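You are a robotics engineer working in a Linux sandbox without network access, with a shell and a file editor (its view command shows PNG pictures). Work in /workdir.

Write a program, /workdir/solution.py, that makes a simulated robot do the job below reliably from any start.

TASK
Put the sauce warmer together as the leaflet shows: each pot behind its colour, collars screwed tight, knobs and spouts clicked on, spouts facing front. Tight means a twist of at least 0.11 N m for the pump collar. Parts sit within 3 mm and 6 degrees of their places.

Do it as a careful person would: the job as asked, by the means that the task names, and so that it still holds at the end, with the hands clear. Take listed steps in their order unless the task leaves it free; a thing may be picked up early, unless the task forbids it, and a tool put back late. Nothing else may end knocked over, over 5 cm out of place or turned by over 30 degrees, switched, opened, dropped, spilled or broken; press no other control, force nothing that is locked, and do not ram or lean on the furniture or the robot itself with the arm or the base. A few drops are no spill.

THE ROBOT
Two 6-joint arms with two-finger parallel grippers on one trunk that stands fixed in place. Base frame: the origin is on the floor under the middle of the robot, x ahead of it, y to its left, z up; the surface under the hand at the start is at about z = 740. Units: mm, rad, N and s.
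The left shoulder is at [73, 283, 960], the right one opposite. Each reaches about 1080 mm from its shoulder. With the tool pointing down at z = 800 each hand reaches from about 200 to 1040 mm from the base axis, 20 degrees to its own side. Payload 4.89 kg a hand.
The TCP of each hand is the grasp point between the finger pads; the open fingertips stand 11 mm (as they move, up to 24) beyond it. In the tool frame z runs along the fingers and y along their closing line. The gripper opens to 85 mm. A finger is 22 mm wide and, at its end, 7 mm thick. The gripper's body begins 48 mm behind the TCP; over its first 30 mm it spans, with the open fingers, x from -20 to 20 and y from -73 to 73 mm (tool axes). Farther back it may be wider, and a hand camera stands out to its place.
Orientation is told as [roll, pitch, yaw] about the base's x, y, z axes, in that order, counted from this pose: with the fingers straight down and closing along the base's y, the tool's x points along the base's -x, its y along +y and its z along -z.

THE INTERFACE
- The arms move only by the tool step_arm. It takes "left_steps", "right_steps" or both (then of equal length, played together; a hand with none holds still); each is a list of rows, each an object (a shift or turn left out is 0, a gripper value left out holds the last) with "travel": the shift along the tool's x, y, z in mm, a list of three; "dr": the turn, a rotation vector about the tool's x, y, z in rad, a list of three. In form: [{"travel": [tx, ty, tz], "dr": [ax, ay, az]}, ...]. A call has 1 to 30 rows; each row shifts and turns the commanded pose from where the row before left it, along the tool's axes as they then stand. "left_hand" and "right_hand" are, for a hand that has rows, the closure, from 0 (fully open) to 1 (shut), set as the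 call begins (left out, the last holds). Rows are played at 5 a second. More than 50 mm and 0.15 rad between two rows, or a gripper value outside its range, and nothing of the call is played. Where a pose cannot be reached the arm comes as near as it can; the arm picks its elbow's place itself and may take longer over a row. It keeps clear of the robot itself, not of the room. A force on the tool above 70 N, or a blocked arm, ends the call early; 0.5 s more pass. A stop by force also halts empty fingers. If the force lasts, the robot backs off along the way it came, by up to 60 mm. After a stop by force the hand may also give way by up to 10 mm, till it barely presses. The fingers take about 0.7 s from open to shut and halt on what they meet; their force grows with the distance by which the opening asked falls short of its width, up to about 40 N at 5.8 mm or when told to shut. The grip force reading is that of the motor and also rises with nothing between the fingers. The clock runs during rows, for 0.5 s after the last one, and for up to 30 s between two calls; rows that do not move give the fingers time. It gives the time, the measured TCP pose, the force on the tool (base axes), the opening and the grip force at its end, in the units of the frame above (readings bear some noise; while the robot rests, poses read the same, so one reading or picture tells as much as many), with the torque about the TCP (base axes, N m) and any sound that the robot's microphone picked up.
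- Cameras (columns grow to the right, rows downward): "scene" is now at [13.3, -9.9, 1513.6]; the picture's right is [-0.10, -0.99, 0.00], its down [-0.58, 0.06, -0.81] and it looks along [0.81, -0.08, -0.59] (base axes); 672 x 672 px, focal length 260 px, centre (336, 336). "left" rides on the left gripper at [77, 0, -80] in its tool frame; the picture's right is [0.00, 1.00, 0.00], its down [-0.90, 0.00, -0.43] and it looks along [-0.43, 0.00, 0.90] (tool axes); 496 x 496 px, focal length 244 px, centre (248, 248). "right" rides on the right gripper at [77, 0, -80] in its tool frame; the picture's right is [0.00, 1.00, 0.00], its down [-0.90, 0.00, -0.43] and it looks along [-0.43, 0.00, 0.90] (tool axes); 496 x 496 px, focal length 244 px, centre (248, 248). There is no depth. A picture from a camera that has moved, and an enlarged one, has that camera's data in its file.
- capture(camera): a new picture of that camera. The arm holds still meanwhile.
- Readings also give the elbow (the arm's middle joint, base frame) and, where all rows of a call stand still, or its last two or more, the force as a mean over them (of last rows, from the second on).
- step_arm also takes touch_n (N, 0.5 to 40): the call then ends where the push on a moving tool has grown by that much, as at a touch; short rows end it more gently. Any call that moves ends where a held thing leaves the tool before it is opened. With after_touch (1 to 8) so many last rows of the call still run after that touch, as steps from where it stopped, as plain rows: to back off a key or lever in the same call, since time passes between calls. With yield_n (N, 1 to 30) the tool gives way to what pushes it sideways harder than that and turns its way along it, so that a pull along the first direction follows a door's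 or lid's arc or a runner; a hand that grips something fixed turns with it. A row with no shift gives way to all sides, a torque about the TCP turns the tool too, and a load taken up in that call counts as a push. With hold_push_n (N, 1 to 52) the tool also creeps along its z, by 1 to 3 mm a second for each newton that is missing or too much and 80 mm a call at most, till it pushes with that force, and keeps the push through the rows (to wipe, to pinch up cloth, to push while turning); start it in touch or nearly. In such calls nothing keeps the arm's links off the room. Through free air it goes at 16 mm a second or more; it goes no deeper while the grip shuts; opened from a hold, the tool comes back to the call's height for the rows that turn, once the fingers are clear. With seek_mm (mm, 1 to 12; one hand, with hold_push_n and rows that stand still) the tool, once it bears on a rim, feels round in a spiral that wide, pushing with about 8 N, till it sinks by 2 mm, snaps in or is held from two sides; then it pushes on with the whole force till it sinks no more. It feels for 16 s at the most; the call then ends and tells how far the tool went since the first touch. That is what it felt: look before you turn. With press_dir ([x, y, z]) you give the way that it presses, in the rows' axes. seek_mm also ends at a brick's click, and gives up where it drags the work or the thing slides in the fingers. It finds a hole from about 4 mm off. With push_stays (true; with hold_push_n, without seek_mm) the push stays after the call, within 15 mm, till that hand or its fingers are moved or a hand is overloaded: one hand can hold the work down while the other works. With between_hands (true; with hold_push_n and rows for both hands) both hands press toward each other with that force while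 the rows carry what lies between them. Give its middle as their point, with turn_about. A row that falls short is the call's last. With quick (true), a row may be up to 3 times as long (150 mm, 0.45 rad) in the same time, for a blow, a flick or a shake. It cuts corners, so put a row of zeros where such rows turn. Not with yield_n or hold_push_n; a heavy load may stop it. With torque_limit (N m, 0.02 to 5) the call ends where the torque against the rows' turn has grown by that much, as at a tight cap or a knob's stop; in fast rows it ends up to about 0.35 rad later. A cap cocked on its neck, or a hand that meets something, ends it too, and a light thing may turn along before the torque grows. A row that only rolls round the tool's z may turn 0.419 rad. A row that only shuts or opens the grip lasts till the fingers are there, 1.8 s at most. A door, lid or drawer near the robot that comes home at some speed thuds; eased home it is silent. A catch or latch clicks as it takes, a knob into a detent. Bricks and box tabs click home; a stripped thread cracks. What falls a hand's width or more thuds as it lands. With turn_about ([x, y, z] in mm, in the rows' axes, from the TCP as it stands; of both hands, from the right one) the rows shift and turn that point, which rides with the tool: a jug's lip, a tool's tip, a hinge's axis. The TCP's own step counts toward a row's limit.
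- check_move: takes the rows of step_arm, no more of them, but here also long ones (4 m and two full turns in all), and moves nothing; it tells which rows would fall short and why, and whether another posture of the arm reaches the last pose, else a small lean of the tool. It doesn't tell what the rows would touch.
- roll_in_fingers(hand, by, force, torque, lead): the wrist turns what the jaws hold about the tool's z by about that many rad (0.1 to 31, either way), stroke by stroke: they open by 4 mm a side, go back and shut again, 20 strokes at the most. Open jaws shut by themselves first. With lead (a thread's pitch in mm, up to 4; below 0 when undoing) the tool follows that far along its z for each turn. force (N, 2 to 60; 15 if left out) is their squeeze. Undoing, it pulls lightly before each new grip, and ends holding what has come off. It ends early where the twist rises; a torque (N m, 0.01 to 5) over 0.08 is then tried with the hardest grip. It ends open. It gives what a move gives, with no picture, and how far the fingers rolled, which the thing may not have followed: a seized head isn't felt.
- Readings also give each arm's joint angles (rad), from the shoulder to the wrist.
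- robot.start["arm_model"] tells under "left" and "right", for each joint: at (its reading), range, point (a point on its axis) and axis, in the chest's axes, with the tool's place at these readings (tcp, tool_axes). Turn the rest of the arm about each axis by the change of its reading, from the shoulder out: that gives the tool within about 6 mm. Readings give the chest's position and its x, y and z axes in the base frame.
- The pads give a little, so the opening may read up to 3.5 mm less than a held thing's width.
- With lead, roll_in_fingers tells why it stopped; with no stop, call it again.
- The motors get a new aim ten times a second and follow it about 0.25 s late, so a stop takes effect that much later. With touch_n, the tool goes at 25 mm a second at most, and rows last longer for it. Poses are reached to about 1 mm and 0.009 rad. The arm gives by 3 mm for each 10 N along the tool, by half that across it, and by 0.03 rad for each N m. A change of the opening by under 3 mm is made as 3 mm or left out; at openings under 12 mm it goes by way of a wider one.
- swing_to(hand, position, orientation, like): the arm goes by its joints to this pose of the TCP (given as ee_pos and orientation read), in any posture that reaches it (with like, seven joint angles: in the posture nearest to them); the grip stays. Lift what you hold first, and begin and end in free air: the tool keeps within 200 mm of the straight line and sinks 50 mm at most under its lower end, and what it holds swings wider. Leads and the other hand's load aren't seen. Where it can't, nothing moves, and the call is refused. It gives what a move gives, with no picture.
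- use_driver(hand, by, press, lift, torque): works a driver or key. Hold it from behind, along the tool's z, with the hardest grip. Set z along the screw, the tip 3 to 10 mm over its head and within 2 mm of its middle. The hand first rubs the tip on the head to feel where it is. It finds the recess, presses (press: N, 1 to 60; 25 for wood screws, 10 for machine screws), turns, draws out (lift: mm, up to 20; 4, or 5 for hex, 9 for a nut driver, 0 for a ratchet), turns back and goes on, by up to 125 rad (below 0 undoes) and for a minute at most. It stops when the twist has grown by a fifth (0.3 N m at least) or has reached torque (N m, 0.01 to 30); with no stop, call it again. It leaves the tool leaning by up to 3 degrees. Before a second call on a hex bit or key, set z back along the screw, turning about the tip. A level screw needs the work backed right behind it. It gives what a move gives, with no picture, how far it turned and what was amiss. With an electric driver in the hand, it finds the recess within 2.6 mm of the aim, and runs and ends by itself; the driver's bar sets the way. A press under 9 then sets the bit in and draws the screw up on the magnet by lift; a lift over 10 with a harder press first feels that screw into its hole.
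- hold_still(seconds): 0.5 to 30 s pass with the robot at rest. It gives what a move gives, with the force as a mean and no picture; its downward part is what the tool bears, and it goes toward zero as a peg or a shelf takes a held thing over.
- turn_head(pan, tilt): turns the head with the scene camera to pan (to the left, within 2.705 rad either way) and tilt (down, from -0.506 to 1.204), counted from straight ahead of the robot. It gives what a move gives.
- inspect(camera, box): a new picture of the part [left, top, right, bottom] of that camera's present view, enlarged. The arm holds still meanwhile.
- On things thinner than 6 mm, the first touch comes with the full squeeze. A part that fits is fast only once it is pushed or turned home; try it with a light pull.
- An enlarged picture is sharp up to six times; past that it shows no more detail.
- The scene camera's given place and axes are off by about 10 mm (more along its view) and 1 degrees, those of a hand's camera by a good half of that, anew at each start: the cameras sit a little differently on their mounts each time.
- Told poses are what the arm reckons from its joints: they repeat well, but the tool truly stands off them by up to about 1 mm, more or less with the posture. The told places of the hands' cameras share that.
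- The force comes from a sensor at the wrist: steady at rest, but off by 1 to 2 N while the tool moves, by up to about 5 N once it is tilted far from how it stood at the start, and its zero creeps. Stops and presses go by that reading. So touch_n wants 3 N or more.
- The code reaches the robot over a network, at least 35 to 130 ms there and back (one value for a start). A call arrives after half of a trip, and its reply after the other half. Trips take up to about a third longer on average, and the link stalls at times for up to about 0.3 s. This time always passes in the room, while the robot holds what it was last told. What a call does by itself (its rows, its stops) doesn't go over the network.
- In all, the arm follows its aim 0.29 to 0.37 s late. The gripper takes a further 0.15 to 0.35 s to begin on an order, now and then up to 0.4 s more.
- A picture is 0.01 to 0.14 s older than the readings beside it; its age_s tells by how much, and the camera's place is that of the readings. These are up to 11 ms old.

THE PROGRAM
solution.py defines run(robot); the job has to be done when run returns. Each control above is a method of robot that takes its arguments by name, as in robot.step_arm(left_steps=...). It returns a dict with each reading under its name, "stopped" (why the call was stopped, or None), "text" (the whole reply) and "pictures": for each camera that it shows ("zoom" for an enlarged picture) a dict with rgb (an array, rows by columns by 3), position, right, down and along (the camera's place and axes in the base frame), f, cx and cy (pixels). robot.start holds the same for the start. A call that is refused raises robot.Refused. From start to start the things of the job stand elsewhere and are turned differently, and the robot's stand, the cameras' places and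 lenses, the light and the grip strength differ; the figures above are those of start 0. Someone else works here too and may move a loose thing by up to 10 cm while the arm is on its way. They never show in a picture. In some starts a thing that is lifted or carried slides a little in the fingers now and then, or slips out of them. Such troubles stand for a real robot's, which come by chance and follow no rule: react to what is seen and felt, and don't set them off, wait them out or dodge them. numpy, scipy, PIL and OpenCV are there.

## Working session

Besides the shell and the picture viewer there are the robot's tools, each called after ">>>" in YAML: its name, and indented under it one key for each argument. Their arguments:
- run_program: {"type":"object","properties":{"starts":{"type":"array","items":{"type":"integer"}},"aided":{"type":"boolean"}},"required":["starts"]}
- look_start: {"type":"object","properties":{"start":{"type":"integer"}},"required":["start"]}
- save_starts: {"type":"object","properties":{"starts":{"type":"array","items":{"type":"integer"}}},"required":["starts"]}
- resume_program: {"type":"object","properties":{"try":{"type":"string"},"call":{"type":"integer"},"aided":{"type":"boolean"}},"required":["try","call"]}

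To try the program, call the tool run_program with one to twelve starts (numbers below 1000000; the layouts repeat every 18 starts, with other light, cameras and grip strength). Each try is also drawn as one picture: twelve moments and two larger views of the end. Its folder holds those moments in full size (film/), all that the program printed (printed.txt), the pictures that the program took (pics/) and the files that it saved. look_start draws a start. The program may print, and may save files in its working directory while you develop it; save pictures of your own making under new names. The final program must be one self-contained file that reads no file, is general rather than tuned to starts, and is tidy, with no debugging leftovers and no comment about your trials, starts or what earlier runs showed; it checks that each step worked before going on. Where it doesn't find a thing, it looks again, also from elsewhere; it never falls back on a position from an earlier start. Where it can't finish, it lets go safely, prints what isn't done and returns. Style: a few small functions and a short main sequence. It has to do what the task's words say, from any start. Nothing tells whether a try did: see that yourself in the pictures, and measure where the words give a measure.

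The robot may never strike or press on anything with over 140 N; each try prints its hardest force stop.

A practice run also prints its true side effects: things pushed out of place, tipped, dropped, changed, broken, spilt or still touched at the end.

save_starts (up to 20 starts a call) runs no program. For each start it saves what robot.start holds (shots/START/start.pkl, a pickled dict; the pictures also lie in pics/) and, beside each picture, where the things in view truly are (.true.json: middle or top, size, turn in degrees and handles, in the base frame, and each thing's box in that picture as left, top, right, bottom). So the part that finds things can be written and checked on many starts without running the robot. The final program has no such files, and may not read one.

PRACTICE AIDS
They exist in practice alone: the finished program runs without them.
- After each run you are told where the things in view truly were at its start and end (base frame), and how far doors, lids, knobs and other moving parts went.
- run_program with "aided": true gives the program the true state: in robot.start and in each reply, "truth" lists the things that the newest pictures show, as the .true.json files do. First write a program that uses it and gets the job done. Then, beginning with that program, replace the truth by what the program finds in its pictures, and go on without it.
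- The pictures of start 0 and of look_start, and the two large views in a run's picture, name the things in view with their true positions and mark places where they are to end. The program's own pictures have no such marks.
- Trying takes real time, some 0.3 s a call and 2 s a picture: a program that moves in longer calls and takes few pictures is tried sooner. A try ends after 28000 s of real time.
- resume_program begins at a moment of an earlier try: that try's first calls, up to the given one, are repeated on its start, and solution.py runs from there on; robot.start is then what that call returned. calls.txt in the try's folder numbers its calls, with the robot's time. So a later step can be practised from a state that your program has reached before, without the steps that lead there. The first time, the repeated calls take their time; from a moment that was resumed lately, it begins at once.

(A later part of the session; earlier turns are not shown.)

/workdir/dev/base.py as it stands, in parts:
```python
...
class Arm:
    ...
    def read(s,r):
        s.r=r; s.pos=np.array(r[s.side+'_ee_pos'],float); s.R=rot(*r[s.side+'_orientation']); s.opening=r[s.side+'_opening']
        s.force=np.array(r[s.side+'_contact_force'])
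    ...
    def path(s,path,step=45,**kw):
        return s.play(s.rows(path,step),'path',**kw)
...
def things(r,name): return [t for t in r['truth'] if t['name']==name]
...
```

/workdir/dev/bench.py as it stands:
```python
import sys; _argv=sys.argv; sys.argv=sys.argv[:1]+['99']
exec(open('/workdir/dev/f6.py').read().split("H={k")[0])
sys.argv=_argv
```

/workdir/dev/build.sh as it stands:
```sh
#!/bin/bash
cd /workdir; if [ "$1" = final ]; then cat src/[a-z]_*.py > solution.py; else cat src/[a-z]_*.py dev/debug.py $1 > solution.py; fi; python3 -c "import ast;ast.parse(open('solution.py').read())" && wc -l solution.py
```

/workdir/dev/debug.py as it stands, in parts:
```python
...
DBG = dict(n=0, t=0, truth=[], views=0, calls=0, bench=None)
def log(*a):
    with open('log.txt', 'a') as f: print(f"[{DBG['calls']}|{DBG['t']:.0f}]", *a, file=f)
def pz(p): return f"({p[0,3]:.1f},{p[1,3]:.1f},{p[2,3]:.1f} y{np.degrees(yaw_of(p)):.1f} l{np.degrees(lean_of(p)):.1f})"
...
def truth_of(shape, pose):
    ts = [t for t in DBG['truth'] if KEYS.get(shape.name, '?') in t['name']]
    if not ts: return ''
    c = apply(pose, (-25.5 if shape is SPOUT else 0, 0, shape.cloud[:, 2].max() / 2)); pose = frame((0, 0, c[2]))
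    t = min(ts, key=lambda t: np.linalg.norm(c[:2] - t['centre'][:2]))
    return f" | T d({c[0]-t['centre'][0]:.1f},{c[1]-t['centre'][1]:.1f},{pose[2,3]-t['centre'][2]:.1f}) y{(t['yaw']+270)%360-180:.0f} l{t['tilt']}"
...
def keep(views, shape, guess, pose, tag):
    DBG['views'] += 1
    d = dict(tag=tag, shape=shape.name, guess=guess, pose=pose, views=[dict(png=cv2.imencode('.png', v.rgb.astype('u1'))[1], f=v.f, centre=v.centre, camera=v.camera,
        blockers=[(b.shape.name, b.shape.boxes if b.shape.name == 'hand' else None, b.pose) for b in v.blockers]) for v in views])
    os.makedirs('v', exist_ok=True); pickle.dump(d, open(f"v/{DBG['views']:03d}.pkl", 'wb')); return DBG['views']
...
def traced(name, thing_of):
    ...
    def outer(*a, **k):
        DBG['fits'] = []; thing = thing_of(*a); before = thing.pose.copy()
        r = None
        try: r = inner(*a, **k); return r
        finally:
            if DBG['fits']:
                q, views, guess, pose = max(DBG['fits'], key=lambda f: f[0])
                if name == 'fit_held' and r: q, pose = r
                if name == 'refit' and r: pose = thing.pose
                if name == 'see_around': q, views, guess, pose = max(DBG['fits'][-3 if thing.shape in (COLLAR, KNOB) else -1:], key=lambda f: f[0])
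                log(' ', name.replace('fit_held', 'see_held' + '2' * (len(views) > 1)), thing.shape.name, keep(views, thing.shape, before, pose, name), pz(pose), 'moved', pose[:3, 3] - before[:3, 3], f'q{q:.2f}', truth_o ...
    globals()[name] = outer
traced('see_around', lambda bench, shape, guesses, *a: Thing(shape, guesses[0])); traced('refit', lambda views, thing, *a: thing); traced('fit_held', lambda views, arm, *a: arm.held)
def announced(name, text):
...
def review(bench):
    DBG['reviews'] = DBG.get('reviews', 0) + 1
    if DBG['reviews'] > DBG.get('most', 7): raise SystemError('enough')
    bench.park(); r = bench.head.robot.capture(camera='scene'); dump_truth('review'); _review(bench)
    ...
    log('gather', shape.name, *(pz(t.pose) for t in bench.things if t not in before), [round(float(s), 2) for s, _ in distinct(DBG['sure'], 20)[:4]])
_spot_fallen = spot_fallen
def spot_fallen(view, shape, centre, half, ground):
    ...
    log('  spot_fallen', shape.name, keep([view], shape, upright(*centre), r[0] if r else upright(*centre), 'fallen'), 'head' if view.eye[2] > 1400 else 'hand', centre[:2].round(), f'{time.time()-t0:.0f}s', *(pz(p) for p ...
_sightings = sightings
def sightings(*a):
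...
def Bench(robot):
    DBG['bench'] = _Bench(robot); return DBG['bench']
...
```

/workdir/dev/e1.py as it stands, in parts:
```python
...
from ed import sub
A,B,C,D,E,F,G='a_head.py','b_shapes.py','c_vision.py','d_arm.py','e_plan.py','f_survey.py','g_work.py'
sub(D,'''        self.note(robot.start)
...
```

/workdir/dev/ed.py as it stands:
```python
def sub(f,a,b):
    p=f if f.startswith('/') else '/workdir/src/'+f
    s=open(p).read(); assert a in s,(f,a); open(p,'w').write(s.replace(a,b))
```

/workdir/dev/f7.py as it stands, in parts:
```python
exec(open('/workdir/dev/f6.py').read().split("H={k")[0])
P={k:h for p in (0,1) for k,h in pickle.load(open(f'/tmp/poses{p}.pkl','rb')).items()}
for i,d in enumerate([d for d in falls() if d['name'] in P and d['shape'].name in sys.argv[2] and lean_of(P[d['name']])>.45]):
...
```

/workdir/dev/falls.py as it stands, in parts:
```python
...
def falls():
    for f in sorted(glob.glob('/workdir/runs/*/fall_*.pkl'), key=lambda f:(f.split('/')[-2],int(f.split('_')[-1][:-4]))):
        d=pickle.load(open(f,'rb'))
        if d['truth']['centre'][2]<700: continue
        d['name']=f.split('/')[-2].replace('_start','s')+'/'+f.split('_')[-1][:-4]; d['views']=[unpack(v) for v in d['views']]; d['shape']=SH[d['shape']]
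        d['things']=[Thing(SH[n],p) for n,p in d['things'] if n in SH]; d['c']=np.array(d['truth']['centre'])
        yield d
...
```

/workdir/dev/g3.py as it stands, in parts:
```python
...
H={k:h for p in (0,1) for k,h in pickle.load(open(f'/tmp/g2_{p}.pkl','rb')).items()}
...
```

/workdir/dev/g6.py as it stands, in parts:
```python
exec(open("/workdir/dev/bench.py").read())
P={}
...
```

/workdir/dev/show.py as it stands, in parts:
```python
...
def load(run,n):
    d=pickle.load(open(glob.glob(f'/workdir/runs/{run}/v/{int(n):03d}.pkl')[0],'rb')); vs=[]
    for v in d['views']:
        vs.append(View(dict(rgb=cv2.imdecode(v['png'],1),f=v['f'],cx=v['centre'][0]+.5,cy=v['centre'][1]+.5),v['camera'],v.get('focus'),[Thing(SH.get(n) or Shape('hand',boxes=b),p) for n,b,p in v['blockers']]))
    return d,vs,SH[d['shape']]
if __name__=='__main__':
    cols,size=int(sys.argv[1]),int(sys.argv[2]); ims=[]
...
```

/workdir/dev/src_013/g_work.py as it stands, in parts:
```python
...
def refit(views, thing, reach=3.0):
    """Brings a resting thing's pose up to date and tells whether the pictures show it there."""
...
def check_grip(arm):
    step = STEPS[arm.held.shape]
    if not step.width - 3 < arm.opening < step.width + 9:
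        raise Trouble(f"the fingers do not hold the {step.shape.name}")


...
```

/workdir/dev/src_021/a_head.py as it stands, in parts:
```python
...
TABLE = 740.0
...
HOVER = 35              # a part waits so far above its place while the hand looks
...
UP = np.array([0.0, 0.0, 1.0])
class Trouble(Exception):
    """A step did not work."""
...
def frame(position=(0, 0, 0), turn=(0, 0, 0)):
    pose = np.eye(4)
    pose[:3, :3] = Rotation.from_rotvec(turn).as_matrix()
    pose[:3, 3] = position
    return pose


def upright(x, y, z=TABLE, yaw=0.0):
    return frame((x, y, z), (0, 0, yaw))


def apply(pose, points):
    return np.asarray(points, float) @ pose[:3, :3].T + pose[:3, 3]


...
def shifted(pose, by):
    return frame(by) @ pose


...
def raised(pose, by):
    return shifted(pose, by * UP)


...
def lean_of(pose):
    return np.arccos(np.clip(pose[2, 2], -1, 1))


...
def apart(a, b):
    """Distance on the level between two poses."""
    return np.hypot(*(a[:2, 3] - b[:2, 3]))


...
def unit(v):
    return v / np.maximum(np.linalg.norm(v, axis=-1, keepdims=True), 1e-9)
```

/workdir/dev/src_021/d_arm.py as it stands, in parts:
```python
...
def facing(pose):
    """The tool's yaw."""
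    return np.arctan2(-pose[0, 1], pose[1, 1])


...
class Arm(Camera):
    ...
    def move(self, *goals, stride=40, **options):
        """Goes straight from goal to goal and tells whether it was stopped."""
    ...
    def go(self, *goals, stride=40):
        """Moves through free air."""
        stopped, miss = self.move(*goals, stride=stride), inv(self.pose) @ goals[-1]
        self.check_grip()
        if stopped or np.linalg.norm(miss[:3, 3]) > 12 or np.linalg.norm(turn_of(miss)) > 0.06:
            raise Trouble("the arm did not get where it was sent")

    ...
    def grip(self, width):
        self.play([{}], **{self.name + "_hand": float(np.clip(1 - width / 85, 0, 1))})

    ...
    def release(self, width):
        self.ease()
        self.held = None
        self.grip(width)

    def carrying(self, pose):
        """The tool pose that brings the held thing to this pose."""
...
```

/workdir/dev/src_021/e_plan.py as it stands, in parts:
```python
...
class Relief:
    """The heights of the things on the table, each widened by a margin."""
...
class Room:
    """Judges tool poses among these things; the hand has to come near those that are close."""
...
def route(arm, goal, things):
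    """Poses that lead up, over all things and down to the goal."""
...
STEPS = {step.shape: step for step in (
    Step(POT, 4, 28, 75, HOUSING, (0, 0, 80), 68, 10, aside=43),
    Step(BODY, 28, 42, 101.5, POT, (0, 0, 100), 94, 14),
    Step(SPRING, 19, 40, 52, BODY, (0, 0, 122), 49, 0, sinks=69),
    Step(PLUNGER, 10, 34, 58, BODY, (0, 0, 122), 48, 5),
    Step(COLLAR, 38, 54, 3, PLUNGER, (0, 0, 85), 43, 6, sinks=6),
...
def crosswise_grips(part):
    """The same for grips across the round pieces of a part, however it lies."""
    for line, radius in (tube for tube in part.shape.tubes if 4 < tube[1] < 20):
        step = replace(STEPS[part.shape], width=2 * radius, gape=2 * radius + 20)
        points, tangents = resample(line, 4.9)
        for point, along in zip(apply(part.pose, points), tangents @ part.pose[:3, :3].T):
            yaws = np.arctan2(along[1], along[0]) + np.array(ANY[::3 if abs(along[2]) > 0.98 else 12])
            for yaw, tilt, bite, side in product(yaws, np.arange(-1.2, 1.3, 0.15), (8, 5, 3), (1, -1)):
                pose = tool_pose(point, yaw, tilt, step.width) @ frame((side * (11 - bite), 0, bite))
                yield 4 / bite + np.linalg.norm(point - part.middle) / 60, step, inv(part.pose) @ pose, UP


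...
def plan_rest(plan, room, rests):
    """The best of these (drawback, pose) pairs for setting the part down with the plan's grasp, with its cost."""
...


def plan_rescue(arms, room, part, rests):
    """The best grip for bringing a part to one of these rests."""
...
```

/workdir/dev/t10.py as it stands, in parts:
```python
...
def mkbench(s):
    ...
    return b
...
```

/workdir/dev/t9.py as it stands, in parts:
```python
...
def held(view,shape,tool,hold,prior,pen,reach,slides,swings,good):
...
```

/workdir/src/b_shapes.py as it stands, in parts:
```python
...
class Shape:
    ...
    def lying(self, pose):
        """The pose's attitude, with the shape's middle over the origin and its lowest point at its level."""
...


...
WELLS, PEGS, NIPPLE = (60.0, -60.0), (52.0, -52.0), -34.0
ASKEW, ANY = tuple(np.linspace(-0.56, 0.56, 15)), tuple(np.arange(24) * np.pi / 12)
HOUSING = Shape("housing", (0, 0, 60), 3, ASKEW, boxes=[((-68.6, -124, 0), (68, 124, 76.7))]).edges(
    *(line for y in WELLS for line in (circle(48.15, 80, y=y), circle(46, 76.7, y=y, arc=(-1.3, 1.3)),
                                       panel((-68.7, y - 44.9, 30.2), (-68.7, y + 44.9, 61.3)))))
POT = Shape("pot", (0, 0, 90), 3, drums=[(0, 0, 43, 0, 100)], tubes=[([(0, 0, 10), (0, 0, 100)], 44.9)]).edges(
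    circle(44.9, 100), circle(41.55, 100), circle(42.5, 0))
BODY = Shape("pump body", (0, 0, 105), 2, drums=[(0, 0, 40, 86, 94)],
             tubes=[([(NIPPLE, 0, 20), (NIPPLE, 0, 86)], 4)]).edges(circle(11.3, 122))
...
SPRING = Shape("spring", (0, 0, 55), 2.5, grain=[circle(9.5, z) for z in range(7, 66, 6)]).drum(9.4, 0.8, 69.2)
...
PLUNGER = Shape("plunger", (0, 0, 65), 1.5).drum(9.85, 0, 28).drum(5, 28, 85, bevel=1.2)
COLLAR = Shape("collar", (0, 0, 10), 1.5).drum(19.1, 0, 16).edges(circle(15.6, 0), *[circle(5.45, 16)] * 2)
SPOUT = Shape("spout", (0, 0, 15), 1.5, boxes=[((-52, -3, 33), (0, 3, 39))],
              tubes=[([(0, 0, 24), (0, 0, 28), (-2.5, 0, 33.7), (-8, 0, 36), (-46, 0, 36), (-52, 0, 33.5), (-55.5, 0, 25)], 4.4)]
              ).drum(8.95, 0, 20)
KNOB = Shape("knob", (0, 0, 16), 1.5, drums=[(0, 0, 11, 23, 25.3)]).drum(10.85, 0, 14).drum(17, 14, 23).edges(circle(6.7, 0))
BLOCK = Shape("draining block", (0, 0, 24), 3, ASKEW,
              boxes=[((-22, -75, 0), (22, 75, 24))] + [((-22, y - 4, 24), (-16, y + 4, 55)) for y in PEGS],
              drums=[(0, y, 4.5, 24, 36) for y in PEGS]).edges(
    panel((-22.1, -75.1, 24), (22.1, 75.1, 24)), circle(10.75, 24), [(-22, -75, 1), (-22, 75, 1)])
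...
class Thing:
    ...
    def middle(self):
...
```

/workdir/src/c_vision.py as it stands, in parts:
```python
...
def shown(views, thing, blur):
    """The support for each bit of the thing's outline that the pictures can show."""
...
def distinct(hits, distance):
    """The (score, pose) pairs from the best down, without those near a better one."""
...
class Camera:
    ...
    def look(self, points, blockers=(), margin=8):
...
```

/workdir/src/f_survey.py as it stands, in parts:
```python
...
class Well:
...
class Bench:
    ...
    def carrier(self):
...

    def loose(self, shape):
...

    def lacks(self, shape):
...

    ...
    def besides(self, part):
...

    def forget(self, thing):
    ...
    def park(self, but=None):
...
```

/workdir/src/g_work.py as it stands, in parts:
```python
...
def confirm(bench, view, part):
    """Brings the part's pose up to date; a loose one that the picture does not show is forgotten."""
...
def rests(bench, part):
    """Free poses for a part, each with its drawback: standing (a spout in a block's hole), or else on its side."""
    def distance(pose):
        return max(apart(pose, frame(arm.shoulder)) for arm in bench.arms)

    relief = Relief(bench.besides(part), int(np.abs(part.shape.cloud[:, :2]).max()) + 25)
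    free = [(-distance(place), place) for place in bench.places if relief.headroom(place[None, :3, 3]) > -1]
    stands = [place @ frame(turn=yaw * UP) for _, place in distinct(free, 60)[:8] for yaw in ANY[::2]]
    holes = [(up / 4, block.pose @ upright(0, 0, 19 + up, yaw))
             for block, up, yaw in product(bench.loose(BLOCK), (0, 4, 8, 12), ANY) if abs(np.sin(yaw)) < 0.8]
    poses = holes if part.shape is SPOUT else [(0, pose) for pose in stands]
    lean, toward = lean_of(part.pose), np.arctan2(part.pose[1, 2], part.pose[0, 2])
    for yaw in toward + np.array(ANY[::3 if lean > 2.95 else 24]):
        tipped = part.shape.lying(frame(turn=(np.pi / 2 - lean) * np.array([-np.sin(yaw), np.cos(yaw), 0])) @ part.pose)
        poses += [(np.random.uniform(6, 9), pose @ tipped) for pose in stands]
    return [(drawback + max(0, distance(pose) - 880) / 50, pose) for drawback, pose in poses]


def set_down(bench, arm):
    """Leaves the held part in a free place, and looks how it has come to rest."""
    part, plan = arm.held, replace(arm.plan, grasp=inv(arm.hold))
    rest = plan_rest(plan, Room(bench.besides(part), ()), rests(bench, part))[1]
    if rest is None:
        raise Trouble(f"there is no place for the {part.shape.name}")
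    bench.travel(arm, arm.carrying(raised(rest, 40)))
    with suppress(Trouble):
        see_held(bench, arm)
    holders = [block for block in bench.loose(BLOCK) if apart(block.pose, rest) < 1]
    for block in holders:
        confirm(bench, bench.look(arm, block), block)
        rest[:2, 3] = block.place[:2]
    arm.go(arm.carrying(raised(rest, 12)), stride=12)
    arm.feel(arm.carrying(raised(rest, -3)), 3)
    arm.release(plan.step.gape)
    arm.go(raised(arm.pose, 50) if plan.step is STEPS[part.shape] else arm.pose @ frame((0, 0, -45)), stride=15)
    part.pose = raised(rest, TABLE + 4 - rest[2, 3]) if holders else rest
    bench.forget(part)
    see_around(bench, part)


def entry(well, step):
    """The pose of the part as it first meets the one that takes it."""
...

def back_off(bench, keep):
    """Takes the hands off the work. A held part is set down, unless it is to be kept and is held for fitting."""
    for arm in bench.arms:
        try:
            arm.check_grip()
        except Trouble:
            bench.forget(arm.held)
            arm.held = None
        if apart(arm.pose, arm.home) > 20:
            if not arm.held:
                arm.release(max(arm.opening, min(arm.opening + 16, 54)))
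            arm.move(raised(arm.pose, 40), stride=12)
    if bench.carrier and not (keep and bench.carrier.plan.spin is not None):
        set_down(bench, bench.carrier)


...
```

```bash
cd /workdir; cat > dev/g8.py <<'EOF'
exec(open("/workdir/dev/bench.py").read())
P={k:h for p in (0,1) for k,h in pickle.load(open(f'/tmp/poses{p}.pkl','rb')).items()}
def scene(d):
    b=mkbench(int(d['name'].split('s')[1].split('/')[0])); sh=d['shape']; order=list(STEPS); H=[t for t in d['things'] if t.shape is HOUSING][0]
    b.housing=H; b.wells=[Well(n,y,{HOUSING:H}) for n,y in zip('lr',WELLS)]
    b.things=[t for t in d['things'] if t.shape not in order or order.index(t.shape)>=order.index(sh) and apart(t.pose,H.pose)>70]
    for s in order[:order.index(sh)]:
        for w in b.wells:
            st=STEPS[s]; w.parts[s]=Thing(s,raised(entry(w,st),-st.depth-st.sinks)); b.things.append(w.parts[s])
    part=Thing(sh,P[d['name']]); b.things.append(part); return b,part
if __name__=='__main__':
  for i,d in enumerate([d for d in falls() if d['name'] in P and d['shape'].name in sys.argv[2] and lean_of(P[d['name']])>.45]):
    if i%2!=int(sys.argv[1]): continue
    b,part=scene(d); sh=part.shape; out=[]
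    for k in range(4):
        if lean_of(part.pose)<0.45: break
        t0=time.time(); room=Room(b.besides(part),()); R=rests(b,part)
        try: p=plan_rescue(b.arms,room,part,R)
        except Trouble as t: out.append(str(t)+str(part.middle.round())); break
        c,rest=plan_rest(p,room,R); w=part.pose@p.grasp; u=rest@p.grasp
        out.append(f"| l{np.degrees(lean_of(part.pose)):.0f} {p.arm.name[0]} w{p.step.width:.0f} {apply(p.grasp,(0,0,24)).round().astype(int)} c{p.cost:.1f} t{np.arcsin(-w[2,0]):.1f} f{facing(w):.1f} > z{rest[2,3]-TABLE:.0f} c{c:.1f} t{np.arcsin(-u[2,0]):.1f} f{facing(u):.1f}"); part.pose=rest
        if sh is SPOUT and lean_of(rest)>1 and abs(rest[2,1])>.7:
            ax=unit(np.cross(UP,rest[:3,2])); part.pose=shifted(sh.lying(frame(turn=ax*.26)@rest),np.r_[part.middle[:2],TABLE])
    print(f"{d['name']:9s} {sh.name[-6:]:6s}",*out,flush=True)
EOF
export OMP_NUM_THREADS=1; time (timeout 570 python3 dev/g8.py 0 "spout spring plunger pump body collar knob" > /tmp/a0 2>&1 & timeout 570 python3 dev/g8.py 1 "spout spring plunger pump body collar knob" > /tmp/a1 2>&1; wait); cat /tmp/a0 /tmp/a1 | sort -k2,2
```

```text
020s0/5   collar | l39 l w38 [4 1 4] c0.9 t0.6 f-0.2 > z0 c0.7 t-0.1 f-0.3
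022s3/7   collar | l179 l w38 [-3  8  0] c1.7 t-1.0 f-1.1 > z19 c6.6 t0.5 f0.5 | l90 l w38 [-3  9 11] c0.6 t-0.0 f0.5 > z19 c6.2 t0.0 f-0.5 | l90 l w38 [-3  9  5] c0.5 t-0.0 f-0.5 > z19 c6.1 t-0.0 f0.5 | l90 l w38 [-3  8 13] c1.8 t-0.7 f0.5 > z0 c0.7 t0.8 f-0.7
022s7/7   collar | l180 l w38 [ 1  1 11] c1.6 t0.6 f-0.1 > z19 c6.8 t-1.0 f2.0 | l91 r w38 [-5 -8 11] c1.3 t0.6 f2.0 > z0 c1.2 t-1.0 f2.0
022s8/8   collar | l180 r w38 [-3 -1 11] c1.5 t0.4 f0.1 > z19 c6.8 t-1.1 f2.7 | l91 l w38 [9 3 5] c0.5 t-0.0 f-0.4 > z19 c6.0 t0.0 f-0.4 | l90 r w38 [9 3 0] c0.7 t-0.0 f-0.4 > z19 c6.0 t-0.0 f0.6 | l90 r w38 [9 3 5] c0.6 t-0.0 f0.6 > z19 c6.3 t-0.0 f0.6
022s5/6   knob   | l67 r w34 [ 6  0 23] c1.2 t0.4 f-0.1 > z17 c6.2 t0.0 f2.0 | l90 l w34 [ 9  1 20] c1.2 t0.4 f-1.2 > z0 c0.7 t-1.1 f-1.5
022s8/6   knob   | l180 l w22 [ 4 -5  0] c1.9 t-1.2 f-2.8 > z17 c6.7 t0.4 f-0.7 | l90 l w34 [ 4 -5 10] c1.3 t-0.0 f-0.7 > z17 c6.1 t0.0 f-1.2 | l90 l w34 [ 2 -2 12] c1.5 t-0.9 f-1.2 > z0 c0.6 t0.7 f-0.4
020s2/4   lunger | l121 r w20 [ 6  0 -2] c2.0 t0.3 f0.5 > z10 c7.0 t-0.2 f1.0 | l90 l w10 [ 0  0 38] c1.8 t-0.6 f-2.1 > z0 c0.5 t1.0 f-0.5
022s3/2   lunger | l95 r w10 [ 0  0 38] c2.1 t-0.8 f-1.7 > z0 c0.5 t0.9 f0.5
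020s0/8   spout  | l105 r w18 [ 0  0 10] c2.2 t-0.9 f-0.8 > z27 c3.7 t0.9 f2.2
020s2/7   spout  | l139 l w18 [ 0  4 25] c2.3 t-0.0 f0.1 > z9 c7.2 t-0.9 f-2.0 | l105 l w18 [0 1 5] c2.2 t-1.0 f1.2 > z31 c4.6 t0.8 f-0.9
020s2/8   spout  | l105 l w18 [ 0 -3 15] c1.4 t-0.0 f-0.2 > z9 c7.2 t0.3 f-2.3 | l105 l w18 [ 0  2 10] c2.4 t-1.2 f-2.3 > z23 c2.4 t0.6 f-1.0
022s1/3   spout  | l80 l w9 [-10   0  28] c1.9 t1.0 f0.0 > z19 c0.4 t-0.3 f-2.5
022s5/3   spout  | l78 l w9 [-9  0 28] c1.9 t1.0 f-0.0 > z19 c1.2 t-0.3 f2.8
022s5/4   spout  | l80 r w9 [-8  0 26] c1.7 t0.9 f-0.1 > z19 c0.9 t-0.5 f0.4
022s6/4   spout  | l90 r w18 [ 1  2 10] c2.3 t0.9 f1.2 > z23 c3.7 t-0.7 f1.8
022s7/3   spout  | l104 r w18 [ 0  0 10] c1.7 t0.4 f0.5 > z9 c7.1 t0.7 f0.5 | l105 r w18 [ 0  4 19] c1.5 t-0.2 f0.5 > z9 c7.0 t0.1 f2.0 | l105 l w18 [ 0 -2 10] c2.5 t-1.2 f2.0 > z23 c3.8 t0.6 f-0.8
022s7/4   spout  | l105 r w18 [ 0  0 10] c2.4 t-0.9 f1.8 > z31 c6.0 t0.9 f1.3
022s8/3   spout  | l80 l w9 [-4  0 26] c1.9 t1.0 f-0.1 > z19 c0.4 t-0.3 f-2.7
020s0/1   spring | l91 l w19 [ 1  0 38] c2.5 t-0.6 f2.6 > z0 c0.6 t1.0 f0.0
020s0/2   spring | l90 r w19 [ 5  0 46] c1.4 t-0.0 f-0.3 > z9 c6.6 t-0.0 f0.3 | l90 l w19 [-1  0 27] c1.7 t0.7 f0.3 > z0 c0.5 t-0.8 f-1.6
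020s2/1   spring | l90 l w19 [ 2  0 49] c1.8 t0.4 f-0.3 > z0 c0.8 t-1.1 f-2.1
022s1/7   spring | l90 l w19 [-1  0 27] c1.6 t0.7 f-0.8 > z0 c0.5 t-0.8 f-1.6
022s6/7   spring | l90 r w19 [-4  0 60] c3.1 t-1.2 f2.5 > z0 c0.2 t0.4 f0.5
022s7/8   spring | l91 r w19 [ 1  0 27] c1.6 t0.6 f0.4 > z0 c0.7 t-1.0 f2.1
022s7/9   spring | l91 r w19 [-1  0 27] c1.9 t-0.7 f-1.8 > z0 c0.4 t0.8 f0.5
022s8/9   spring no hand can take the spring[933. 182. 749.]
020s16/6  collar | l179 l w38 [-1 -8  1] c1.9 t-1.0 f-2.7 > z19 c6.7 t0.5 f-0.1 | l91 l w38 [-2 -9 11] c0.5 t-0.0 f-0.1 > z19 c6.2 t0.0 f-0.6 | l90 l w38 [-2 -9  5] c0.6 t-0.0 f-0.6 > z19 c6.6 t-0.0 f0.4 | l90 r w38 [-2 -9 11] c0.7 t-0.0 f0.4 > z19 c6.2 t-0.0 f0.4
022s10/7  collar | l179 l w38 [-1  1 12] c1.3 t0.4 f-1.0 > z20 c7.1 t-1.1 f-2.0 | l93 l w38 [-6  6  8] c1.6 t-0.9 f1.1 > z0 c0.9 t0.7 f-0.8
022s11/7  collar | l180 r w38 [ 2 -2 12] c1.4 t0.6 f1.0 > z19 c7.0 t-1.0 f1.6 | l90 r w38 [ 8 -5 11] c1.0 t-0.0 f-1.6 > z19 c6.0 t0.0 f0.5 | l90 l w38 [ 8 -5  5] c0.7 t-0.0 f0.5 > z19 c6.2 t-0.0 f-1.6 | l90 l w38 [ 7 -4 16] c1.3 t0.4 f1.6 > z0 c1.1 t-1.1 f-1.6
020s0/10  knob   | l180 l w22 [-6  2 10] c2.0 t0.4 f-0.1 > z17 c6.8 t-1.1 f-2.2 | l90 r w34 [ 6 -2 10] c0.9 t-0.0 f0.9 > z17 c6.3 t0.0 f0.4 | l90 l w34 [ 6 -2 10] c1.0 t-0.0 f0.4 > z17 c6.0 t-0.0 f-0.1 | l90 r w34 [ 6 -2 10] c1.0 t-0.0 f-0.1 > z17 c6.2 t-0.0 f1.4
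022s10/5  knob   | l180 l w22 [7 0 0] c2.1 t-1.2 f-2.7 > z17 c6.8 t0.4 f-0.1 | l90 l w34 [ 6  0 27] c1.0 t-0.0 f-0.1 > z17 c6.0 t0.0 f-0.6 | l90 l w34 [ 6  0 22] c0.9 t-0.0 f-0.6 > z17 c6.4 t-0.0 f-0.6 | l90 l w34 [ 3  0 13] c2.0 t0.4 f2.6 > z0 c1.3 t-1.1 f-1.6
022s10/6  knob   | l67 r w22 [ 2  0 -5] c2.5 t-0.3 f-1.6 > z17 c6.2 t0.1 f0.5 | l90 r w34 [ 9  1 20] c1.2 t0.4 f0.5 > z0 c0.7 t-1.1 f1.7
020s16/1  p body | l76 r w28 [ 6 -1 36] c1.8 t0.1 f-1.4 > z0 c4.0 t-1.2 f-1.7
022s3/11  p body | l76 l w28 [ 6  1 47] c1.0 t0.1 f1.4 > z0 c0.7 t-1.2 f0.6
020s16/8  spout  | l80 l w9 [-16   1  32] c1.7 t0.7 f0.0 > z19 c1.2 t-0.6 f-2.8
020s16/9  spout  | l76 r w9 [-58   4  21] c3.1 t0.6 f1.5 > z19 c1.4 t-0.6 f-1.1
022s10/4  spout  no hand can take the spout[ 796. -317.  750.]
022s11/3  spout  | l78 l w9 [-11   0  29] c1.8 t0.9 f-0.3 > z19 c0.5 t-0.5 f-2.6
020s16/3  spring | l91 l w19 [ 1  0 33] c1.9 t0.6 f-0.2 > z0 c0.7 t-1.0 f-2.1
022s11/9  spring | l90 r w19 [-1  0 27] c2.2 t-0.8 f1.9 > z0 c0.4 t0.8 f0.5
022s5/10  spring | l90 r w19 [ 1  0 27] c1.6 t0.6 f1.0 > z0 c0.7 t-1.0 f2.1
022s8/10  spring no hand can take the spring[752. -19. 749.]
020s16/10 knob   | l178 l w22 [7 1 0] c1.9 t-1.0 f-2.8 > z17 c6.9 t0.5 f0.4 | l90 r w34 [ 6  1 22] c0.9 t-0.0 f0.4 > z17 c6.4 t0.0 f1.4 | l90 l w34 [ 9  2 20] c1.5 t0.4 f-1.7 > z0 c0.8 t-1.1 f1.7
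022s10/10 spring | l90 r w19 [ 1  0 27] c1.7 t0.6 f-0.9 > z0 c0.6 t-1.0 f1.6
real	2m26.412s
user	4m12.074s
sys	0m3.931s
```

```bash
cd /workdir; python3 - <<'EOF'
import sys; sys.path.insert(0,'dev')
from ed import sub
sub('e_plan.py','''    for line, radius in (tube for tube in part.shape.tubes if 4 < tube[1] < 20):
        step = replace(STEPS[part.shape], width=2 * radius, gape=2 * radius + 20)
''','''    for (line, radius), play in product((tube for tube in part.shape.tubes if 4 < tube[1] < 20), (20, 8)):
        step = replace(STEPS[part.shape], width=2 * radius, gape=2 * radius + play)
''')
sub('e_plan.py',"yield 4 / bite + np.linalg.norm","yield 4 / bite + 12 / play + np.linalg.norm")
sub('g_work.py',"poses += [(np.random.uniform(6, 9), pose @ tipped) for pose in stands]","poses += [(np.random.uniform(6, 7) + 4 * abs(pose[0, 2]), pose) for pose in stands @ tipped]")
sub('g_work.py',"    stands = [place @ frame(turn=yaw * UP) for _, place in distinct(free, 60)[:8] for yaw in ANY[::2]]","    stands = [place @ frame(turn=yaw * UP) for _, place in distinct(free, 60)[:8] for yaw in ANY[::2]]")
sub('g_work.py',"for pose in stands @ tipped]","for pose in (stand @ tipped for stand in stands)]")
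EOF
export OMP_NUM_THREADS=1; time (timeout 570 python3 dev/g8.py 0 "spout spring plunger pump body collar knob" > /tmp/a0 2>&1 & timeout 570 python3 dev/g8.py 1 "spout spring plunger pump body collar knob" > /tmp/a1 2>&1; wait); cat /tmp/a0 /tmp/a1 | sort -k2,2 | awk -F'|' 'NF>3 || /no hand/ {print; next} {n[NF-1]++} END{for(k in n) print k, n[k]}'
```

```text
022s8/8   collar | l180 r w38 [-3 -1 11] c2.1 t0.4 f0.1 > z19 c7.9 t-1.1 f-1.5 | l91 r w38 [9 3 5] c1.5 t-0.0 f1.7 > z19 c6.9 t0.0 f1.7 | l90 l w38 [8 3 9] c2.0 t0.7 f-1.5 > z0 c1.0 t-0.8 f-1.2
022s8/9   spring no hand can take the spring[933. 182. 749.]
022s11/7  collar | l180 l w38 [ 2  2 12] c2.1 t0.6 f-0.5 > z19 c7.1 t-1.0 f1.6 | l90 l w38 [5 8 5] c1.5 t-0.0 f-1.6 > z19 c6.3 t0.0 f1.6 | l90 l w38 [5 7 9] c2.0 t0.7 f-1.6 > z0 c1.0 t-0.8 f-1.1
022s10/4  spout  no hand can take the spout[ 796. -317.  750.]
1 25
2 15
real	3m3.752s
user	5m51.169s
sys	0m3.880s
```

```bash
cd /workdir; python3 - <<'EOF'
import sys; sys.path.insert(0,'dev')
from ed import sub
sub('g_work.py','''    holes = [(up / 4, block.pose @ upright(0, 0, 19 + up, yaw))
             for block, up, yaw in product(bench.loose(BLOCK), (0, 4, 8, 12), ANY) if abs(np.sin(yaw)) < 0.8]
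''','''    empty = [block for block in bench.loose(BLOCK) if sum(apart(block.pose, other.pose) < 20 for other in others) == 1]
    holes = [(z / 8, block.pose @ upright(0, 0, z, yaw))
             for block, z, yaw in product(empty, (9, 19, 23, 27, 31), ANY) if abs(np.sin(yaw)) < 0.8]
''')
sub('g_work.py','''    relief = Relief(bench.besides(part), int(''','''    others = bench.besides(part)
    relief = Relief(others, int(''')
sub('g_work.py',"        confirm(bench, bench.look(arm, block), block)\n","        refit([bench.look(arm, block)], block)\n")
s=open('src/g_work.py').read()
a=s.index('def back_off(')
s=s[:a]+'''def back_off(bench):
    """Takes the hands off the work."""
    for arm in bench.arms:
        try:
            arm.check_grip()
        except Trouble:
            bench.forget(arm.held)
            arm.held = None
        if apart(arm.pose, arm.home) > 20:
            if not arm.held:
                arm.release(max(arm.opening, min(arm.opening + 16, 54)))
            arm.move(raised(arm.pose, 40), stride=12)


def persist(bench, action, *details):
    """Does the action. After a trouble it looks at everything again, every other time with a new grip, and starts anew."""
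    for tries in range(8):
        try:
            if tries:
                back_off(bench)
            if tries and action is not survey:
                review(bench)
            if bench.carrier and (tries % 2 == 0 or bench.carrier.plan.spin is None):
                set_down(bench, bench.carrier)
            return action(bench, *details)
        except Trouble as trouble:
            print(f"{trouble}.")
    raise Trouble("it has been tried often enough")


def run(robot):
    bench = Bench(robot)
    try:
        persist(bench, survey)
        for step, well in product(STEPS.values(), bench.wells):
            persist(bench, install, step, well)
    except Trouble as trouble:
        print(f"Not done: {trouble}.")
        with suppress(Trouble):
            back_off(bench)
            if bench.carrier:
                set_down(bench, bench.carrier)
    bench.park()
'''
open('src/g_work.py','w').write(s)
d=open('dev/debug.py').read()
d=d.replace("centre=v.centre, camera=v.camera,","centre=v.centre, camera=v.camera, focus=v.focus,")
d=d.replace("                if name == 'see_around': q, views, guess, pose = max(DBG['fits'][-3 if thing.shape in (COLLAR, KNOB) else -1:], key=lambda f: f[0])\n","                if name == 'see_around': q, views, guess, pose = max(DBG['fits'], key=lambda f: f[0] * np.sum(shown(f[1], Thing(thing.shape, f[3]), 1) - 0.25)); log('  sure %.2f' % (q * shown(views, Thing(thing.shape, pose), 1).mean()), 'lacks' if a[0].lacks(thing.shape) else 'noted')\n")
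d=d.replace("traced('see_around', lambda bench, shape, guesses, *a: Thing(shape, guesses[0]))","traced('see_around', lambda bench, guess: guess)")
a=d.index("_spot_fallen = spot_fallen"); b=d.index("_sightings = ")
d=d[:a]+'''_likely = likely
def likely(bench, views, shape, centre, half):
    t0 = time.time(); r = _likely(bench, views, shape, centre, half)
    if half > 100: log('  likely', shape.name, keep(views, shape, upright(*centre), r[0].pose if r else upright(*centre), 'fallen'), centre[:2].round(), f'{time.time()-t0:.0f}s', *(pz(p.pose) for p in r[:1]), truth_of(shape, r[0].pose) if r else '')
    return r
'''+d[b:]
open('dev/debug.py','w').write(d)
EOF
cat > dev/x_drop.py <<'EOF'
RNG = np.random.default_rng(); DBG['most'] = 14; DBG['tried'] = set(); DBG['cap'] = 3200
ODDS = {POT: 0.1, BODY: 0.15, SPRING: 0.45, PLUNGER: 0.3, COLLAR: 0.35, SPOUT: 0.6, KNOB: 0.35}
_line_up = line_up
def line_up(bench, arm, well, doubt):
    step = arm.plan.step; shape = step.shape
    if (shape, well.name) not in DBG['tried']:
        DBG['tried'].add((shape, well.name))
        if RNG.random() < ODDS[shape]:
            if shape is not BODY and RNG.random() < (0.9 if shape in (PLUNGER, KNOB) else 0.5):
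                way = route(arm, arm.carrying(raised(entry(well, step), HOVER) @ frame(turn=arm.plan.spin * UP)), bench.things)
                arm.go(*way[:int(RNG.integers(1, 4))])
            log('  DROP', shape.name, pz(arm.held.pose)); w = arm.opening
            arm.move(arm.pose @ frame((RNG.uniform(-6, 6), RNG.uniform(-6, 6), -4)), stride=8, **{arm.name + '_hand': float(1 - (w + 8) / 85)})
            arm.grip(0); arm.check_grip()
    return _line_up(bench, arm, well, doubt)
EOF
dev/build.sh dev/x_drop.py; OMP_NUM_THREADS=1 python3 dev/t2.py 0 2>&1 | tail -3
```

```text
1558 solution.py
    if shape is POT: loose=[t for t in loose if ('brown' in t.colour)==(w==0)]
                                                            ^^^^^^^^
AttributeError: 'Thing' object has no attribute 'colour'. Did you mean: 'cloud'?
```

```bash
cd /workdir; ls; wc -l src/*.py solution.py; cat dev/build.sh; cat dev/x_drop.py
```

```text
dev
pics
runs
shots
solution.py
src
start0
    89 src/a_head.py
   151 src/b_shapes.py
   249 src/c_vision.py
   132 src/d_arm.py
   198 src/e_plan.py
   271 src/f_survey.py
   339 src/g_work.py
  1558 solution.py
  2987 total
#!/bin/bash
cd /workdir; if [ "$1" = final ]; then cat src/[a-z]_*.py > solution.py; else cat src/[a-z]_*.py dev/debug.py $1 > solution.py; fi; python3 -c "import ast;ast.parse(open('solution.py').read())" && wc -l solution.py
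RNG = np.random.default_rng(); DBG['most'] = 14; DBG['tried'] = set(); DBG['cap'] = 3200
ODDS = {POT: 0.1, BODY: 0.15, SPRING: 0.45, PLUNGER: 0.3, COLLAR: 0.35, SPOUT: 0.6, KNOB: 0.35}
_line_up = line_up
def line_up(bench, arm, well, doubt):
    step = arm.plan.step; shape = step.shape
    if (shape, well.name) not in DBG['tried']:
        DBG['tried'].add((shape, well.name))
        if RNG.random() < ODDS[shape]:
            if shape is not BODY and RNG.random() < (0.9 if shape in (PLUNGER, KNOB) else 0.5):
                way = route(arm, arm.carrying(raised(entry(well, step), HOVER) @ frame(turn=arm.plan.spin * UP)), bench.things)
                arm.go(*way[:int(RNG.integers(1, 4))])
            log('  DROP', shape.name, pz(arm.held.pose)); w = arm.opening
            arm.move(arm.pose @ frame((RNG.uniform(-6, 6), RNG.uniform(-6, 6), -4)), stride=8, **{arm.name + '_hand': float(1 - (w + 8) / 85)})
            arm.grip(0); arm.check_grip()
    return _line_up(bench, arm, well, doubt)
```

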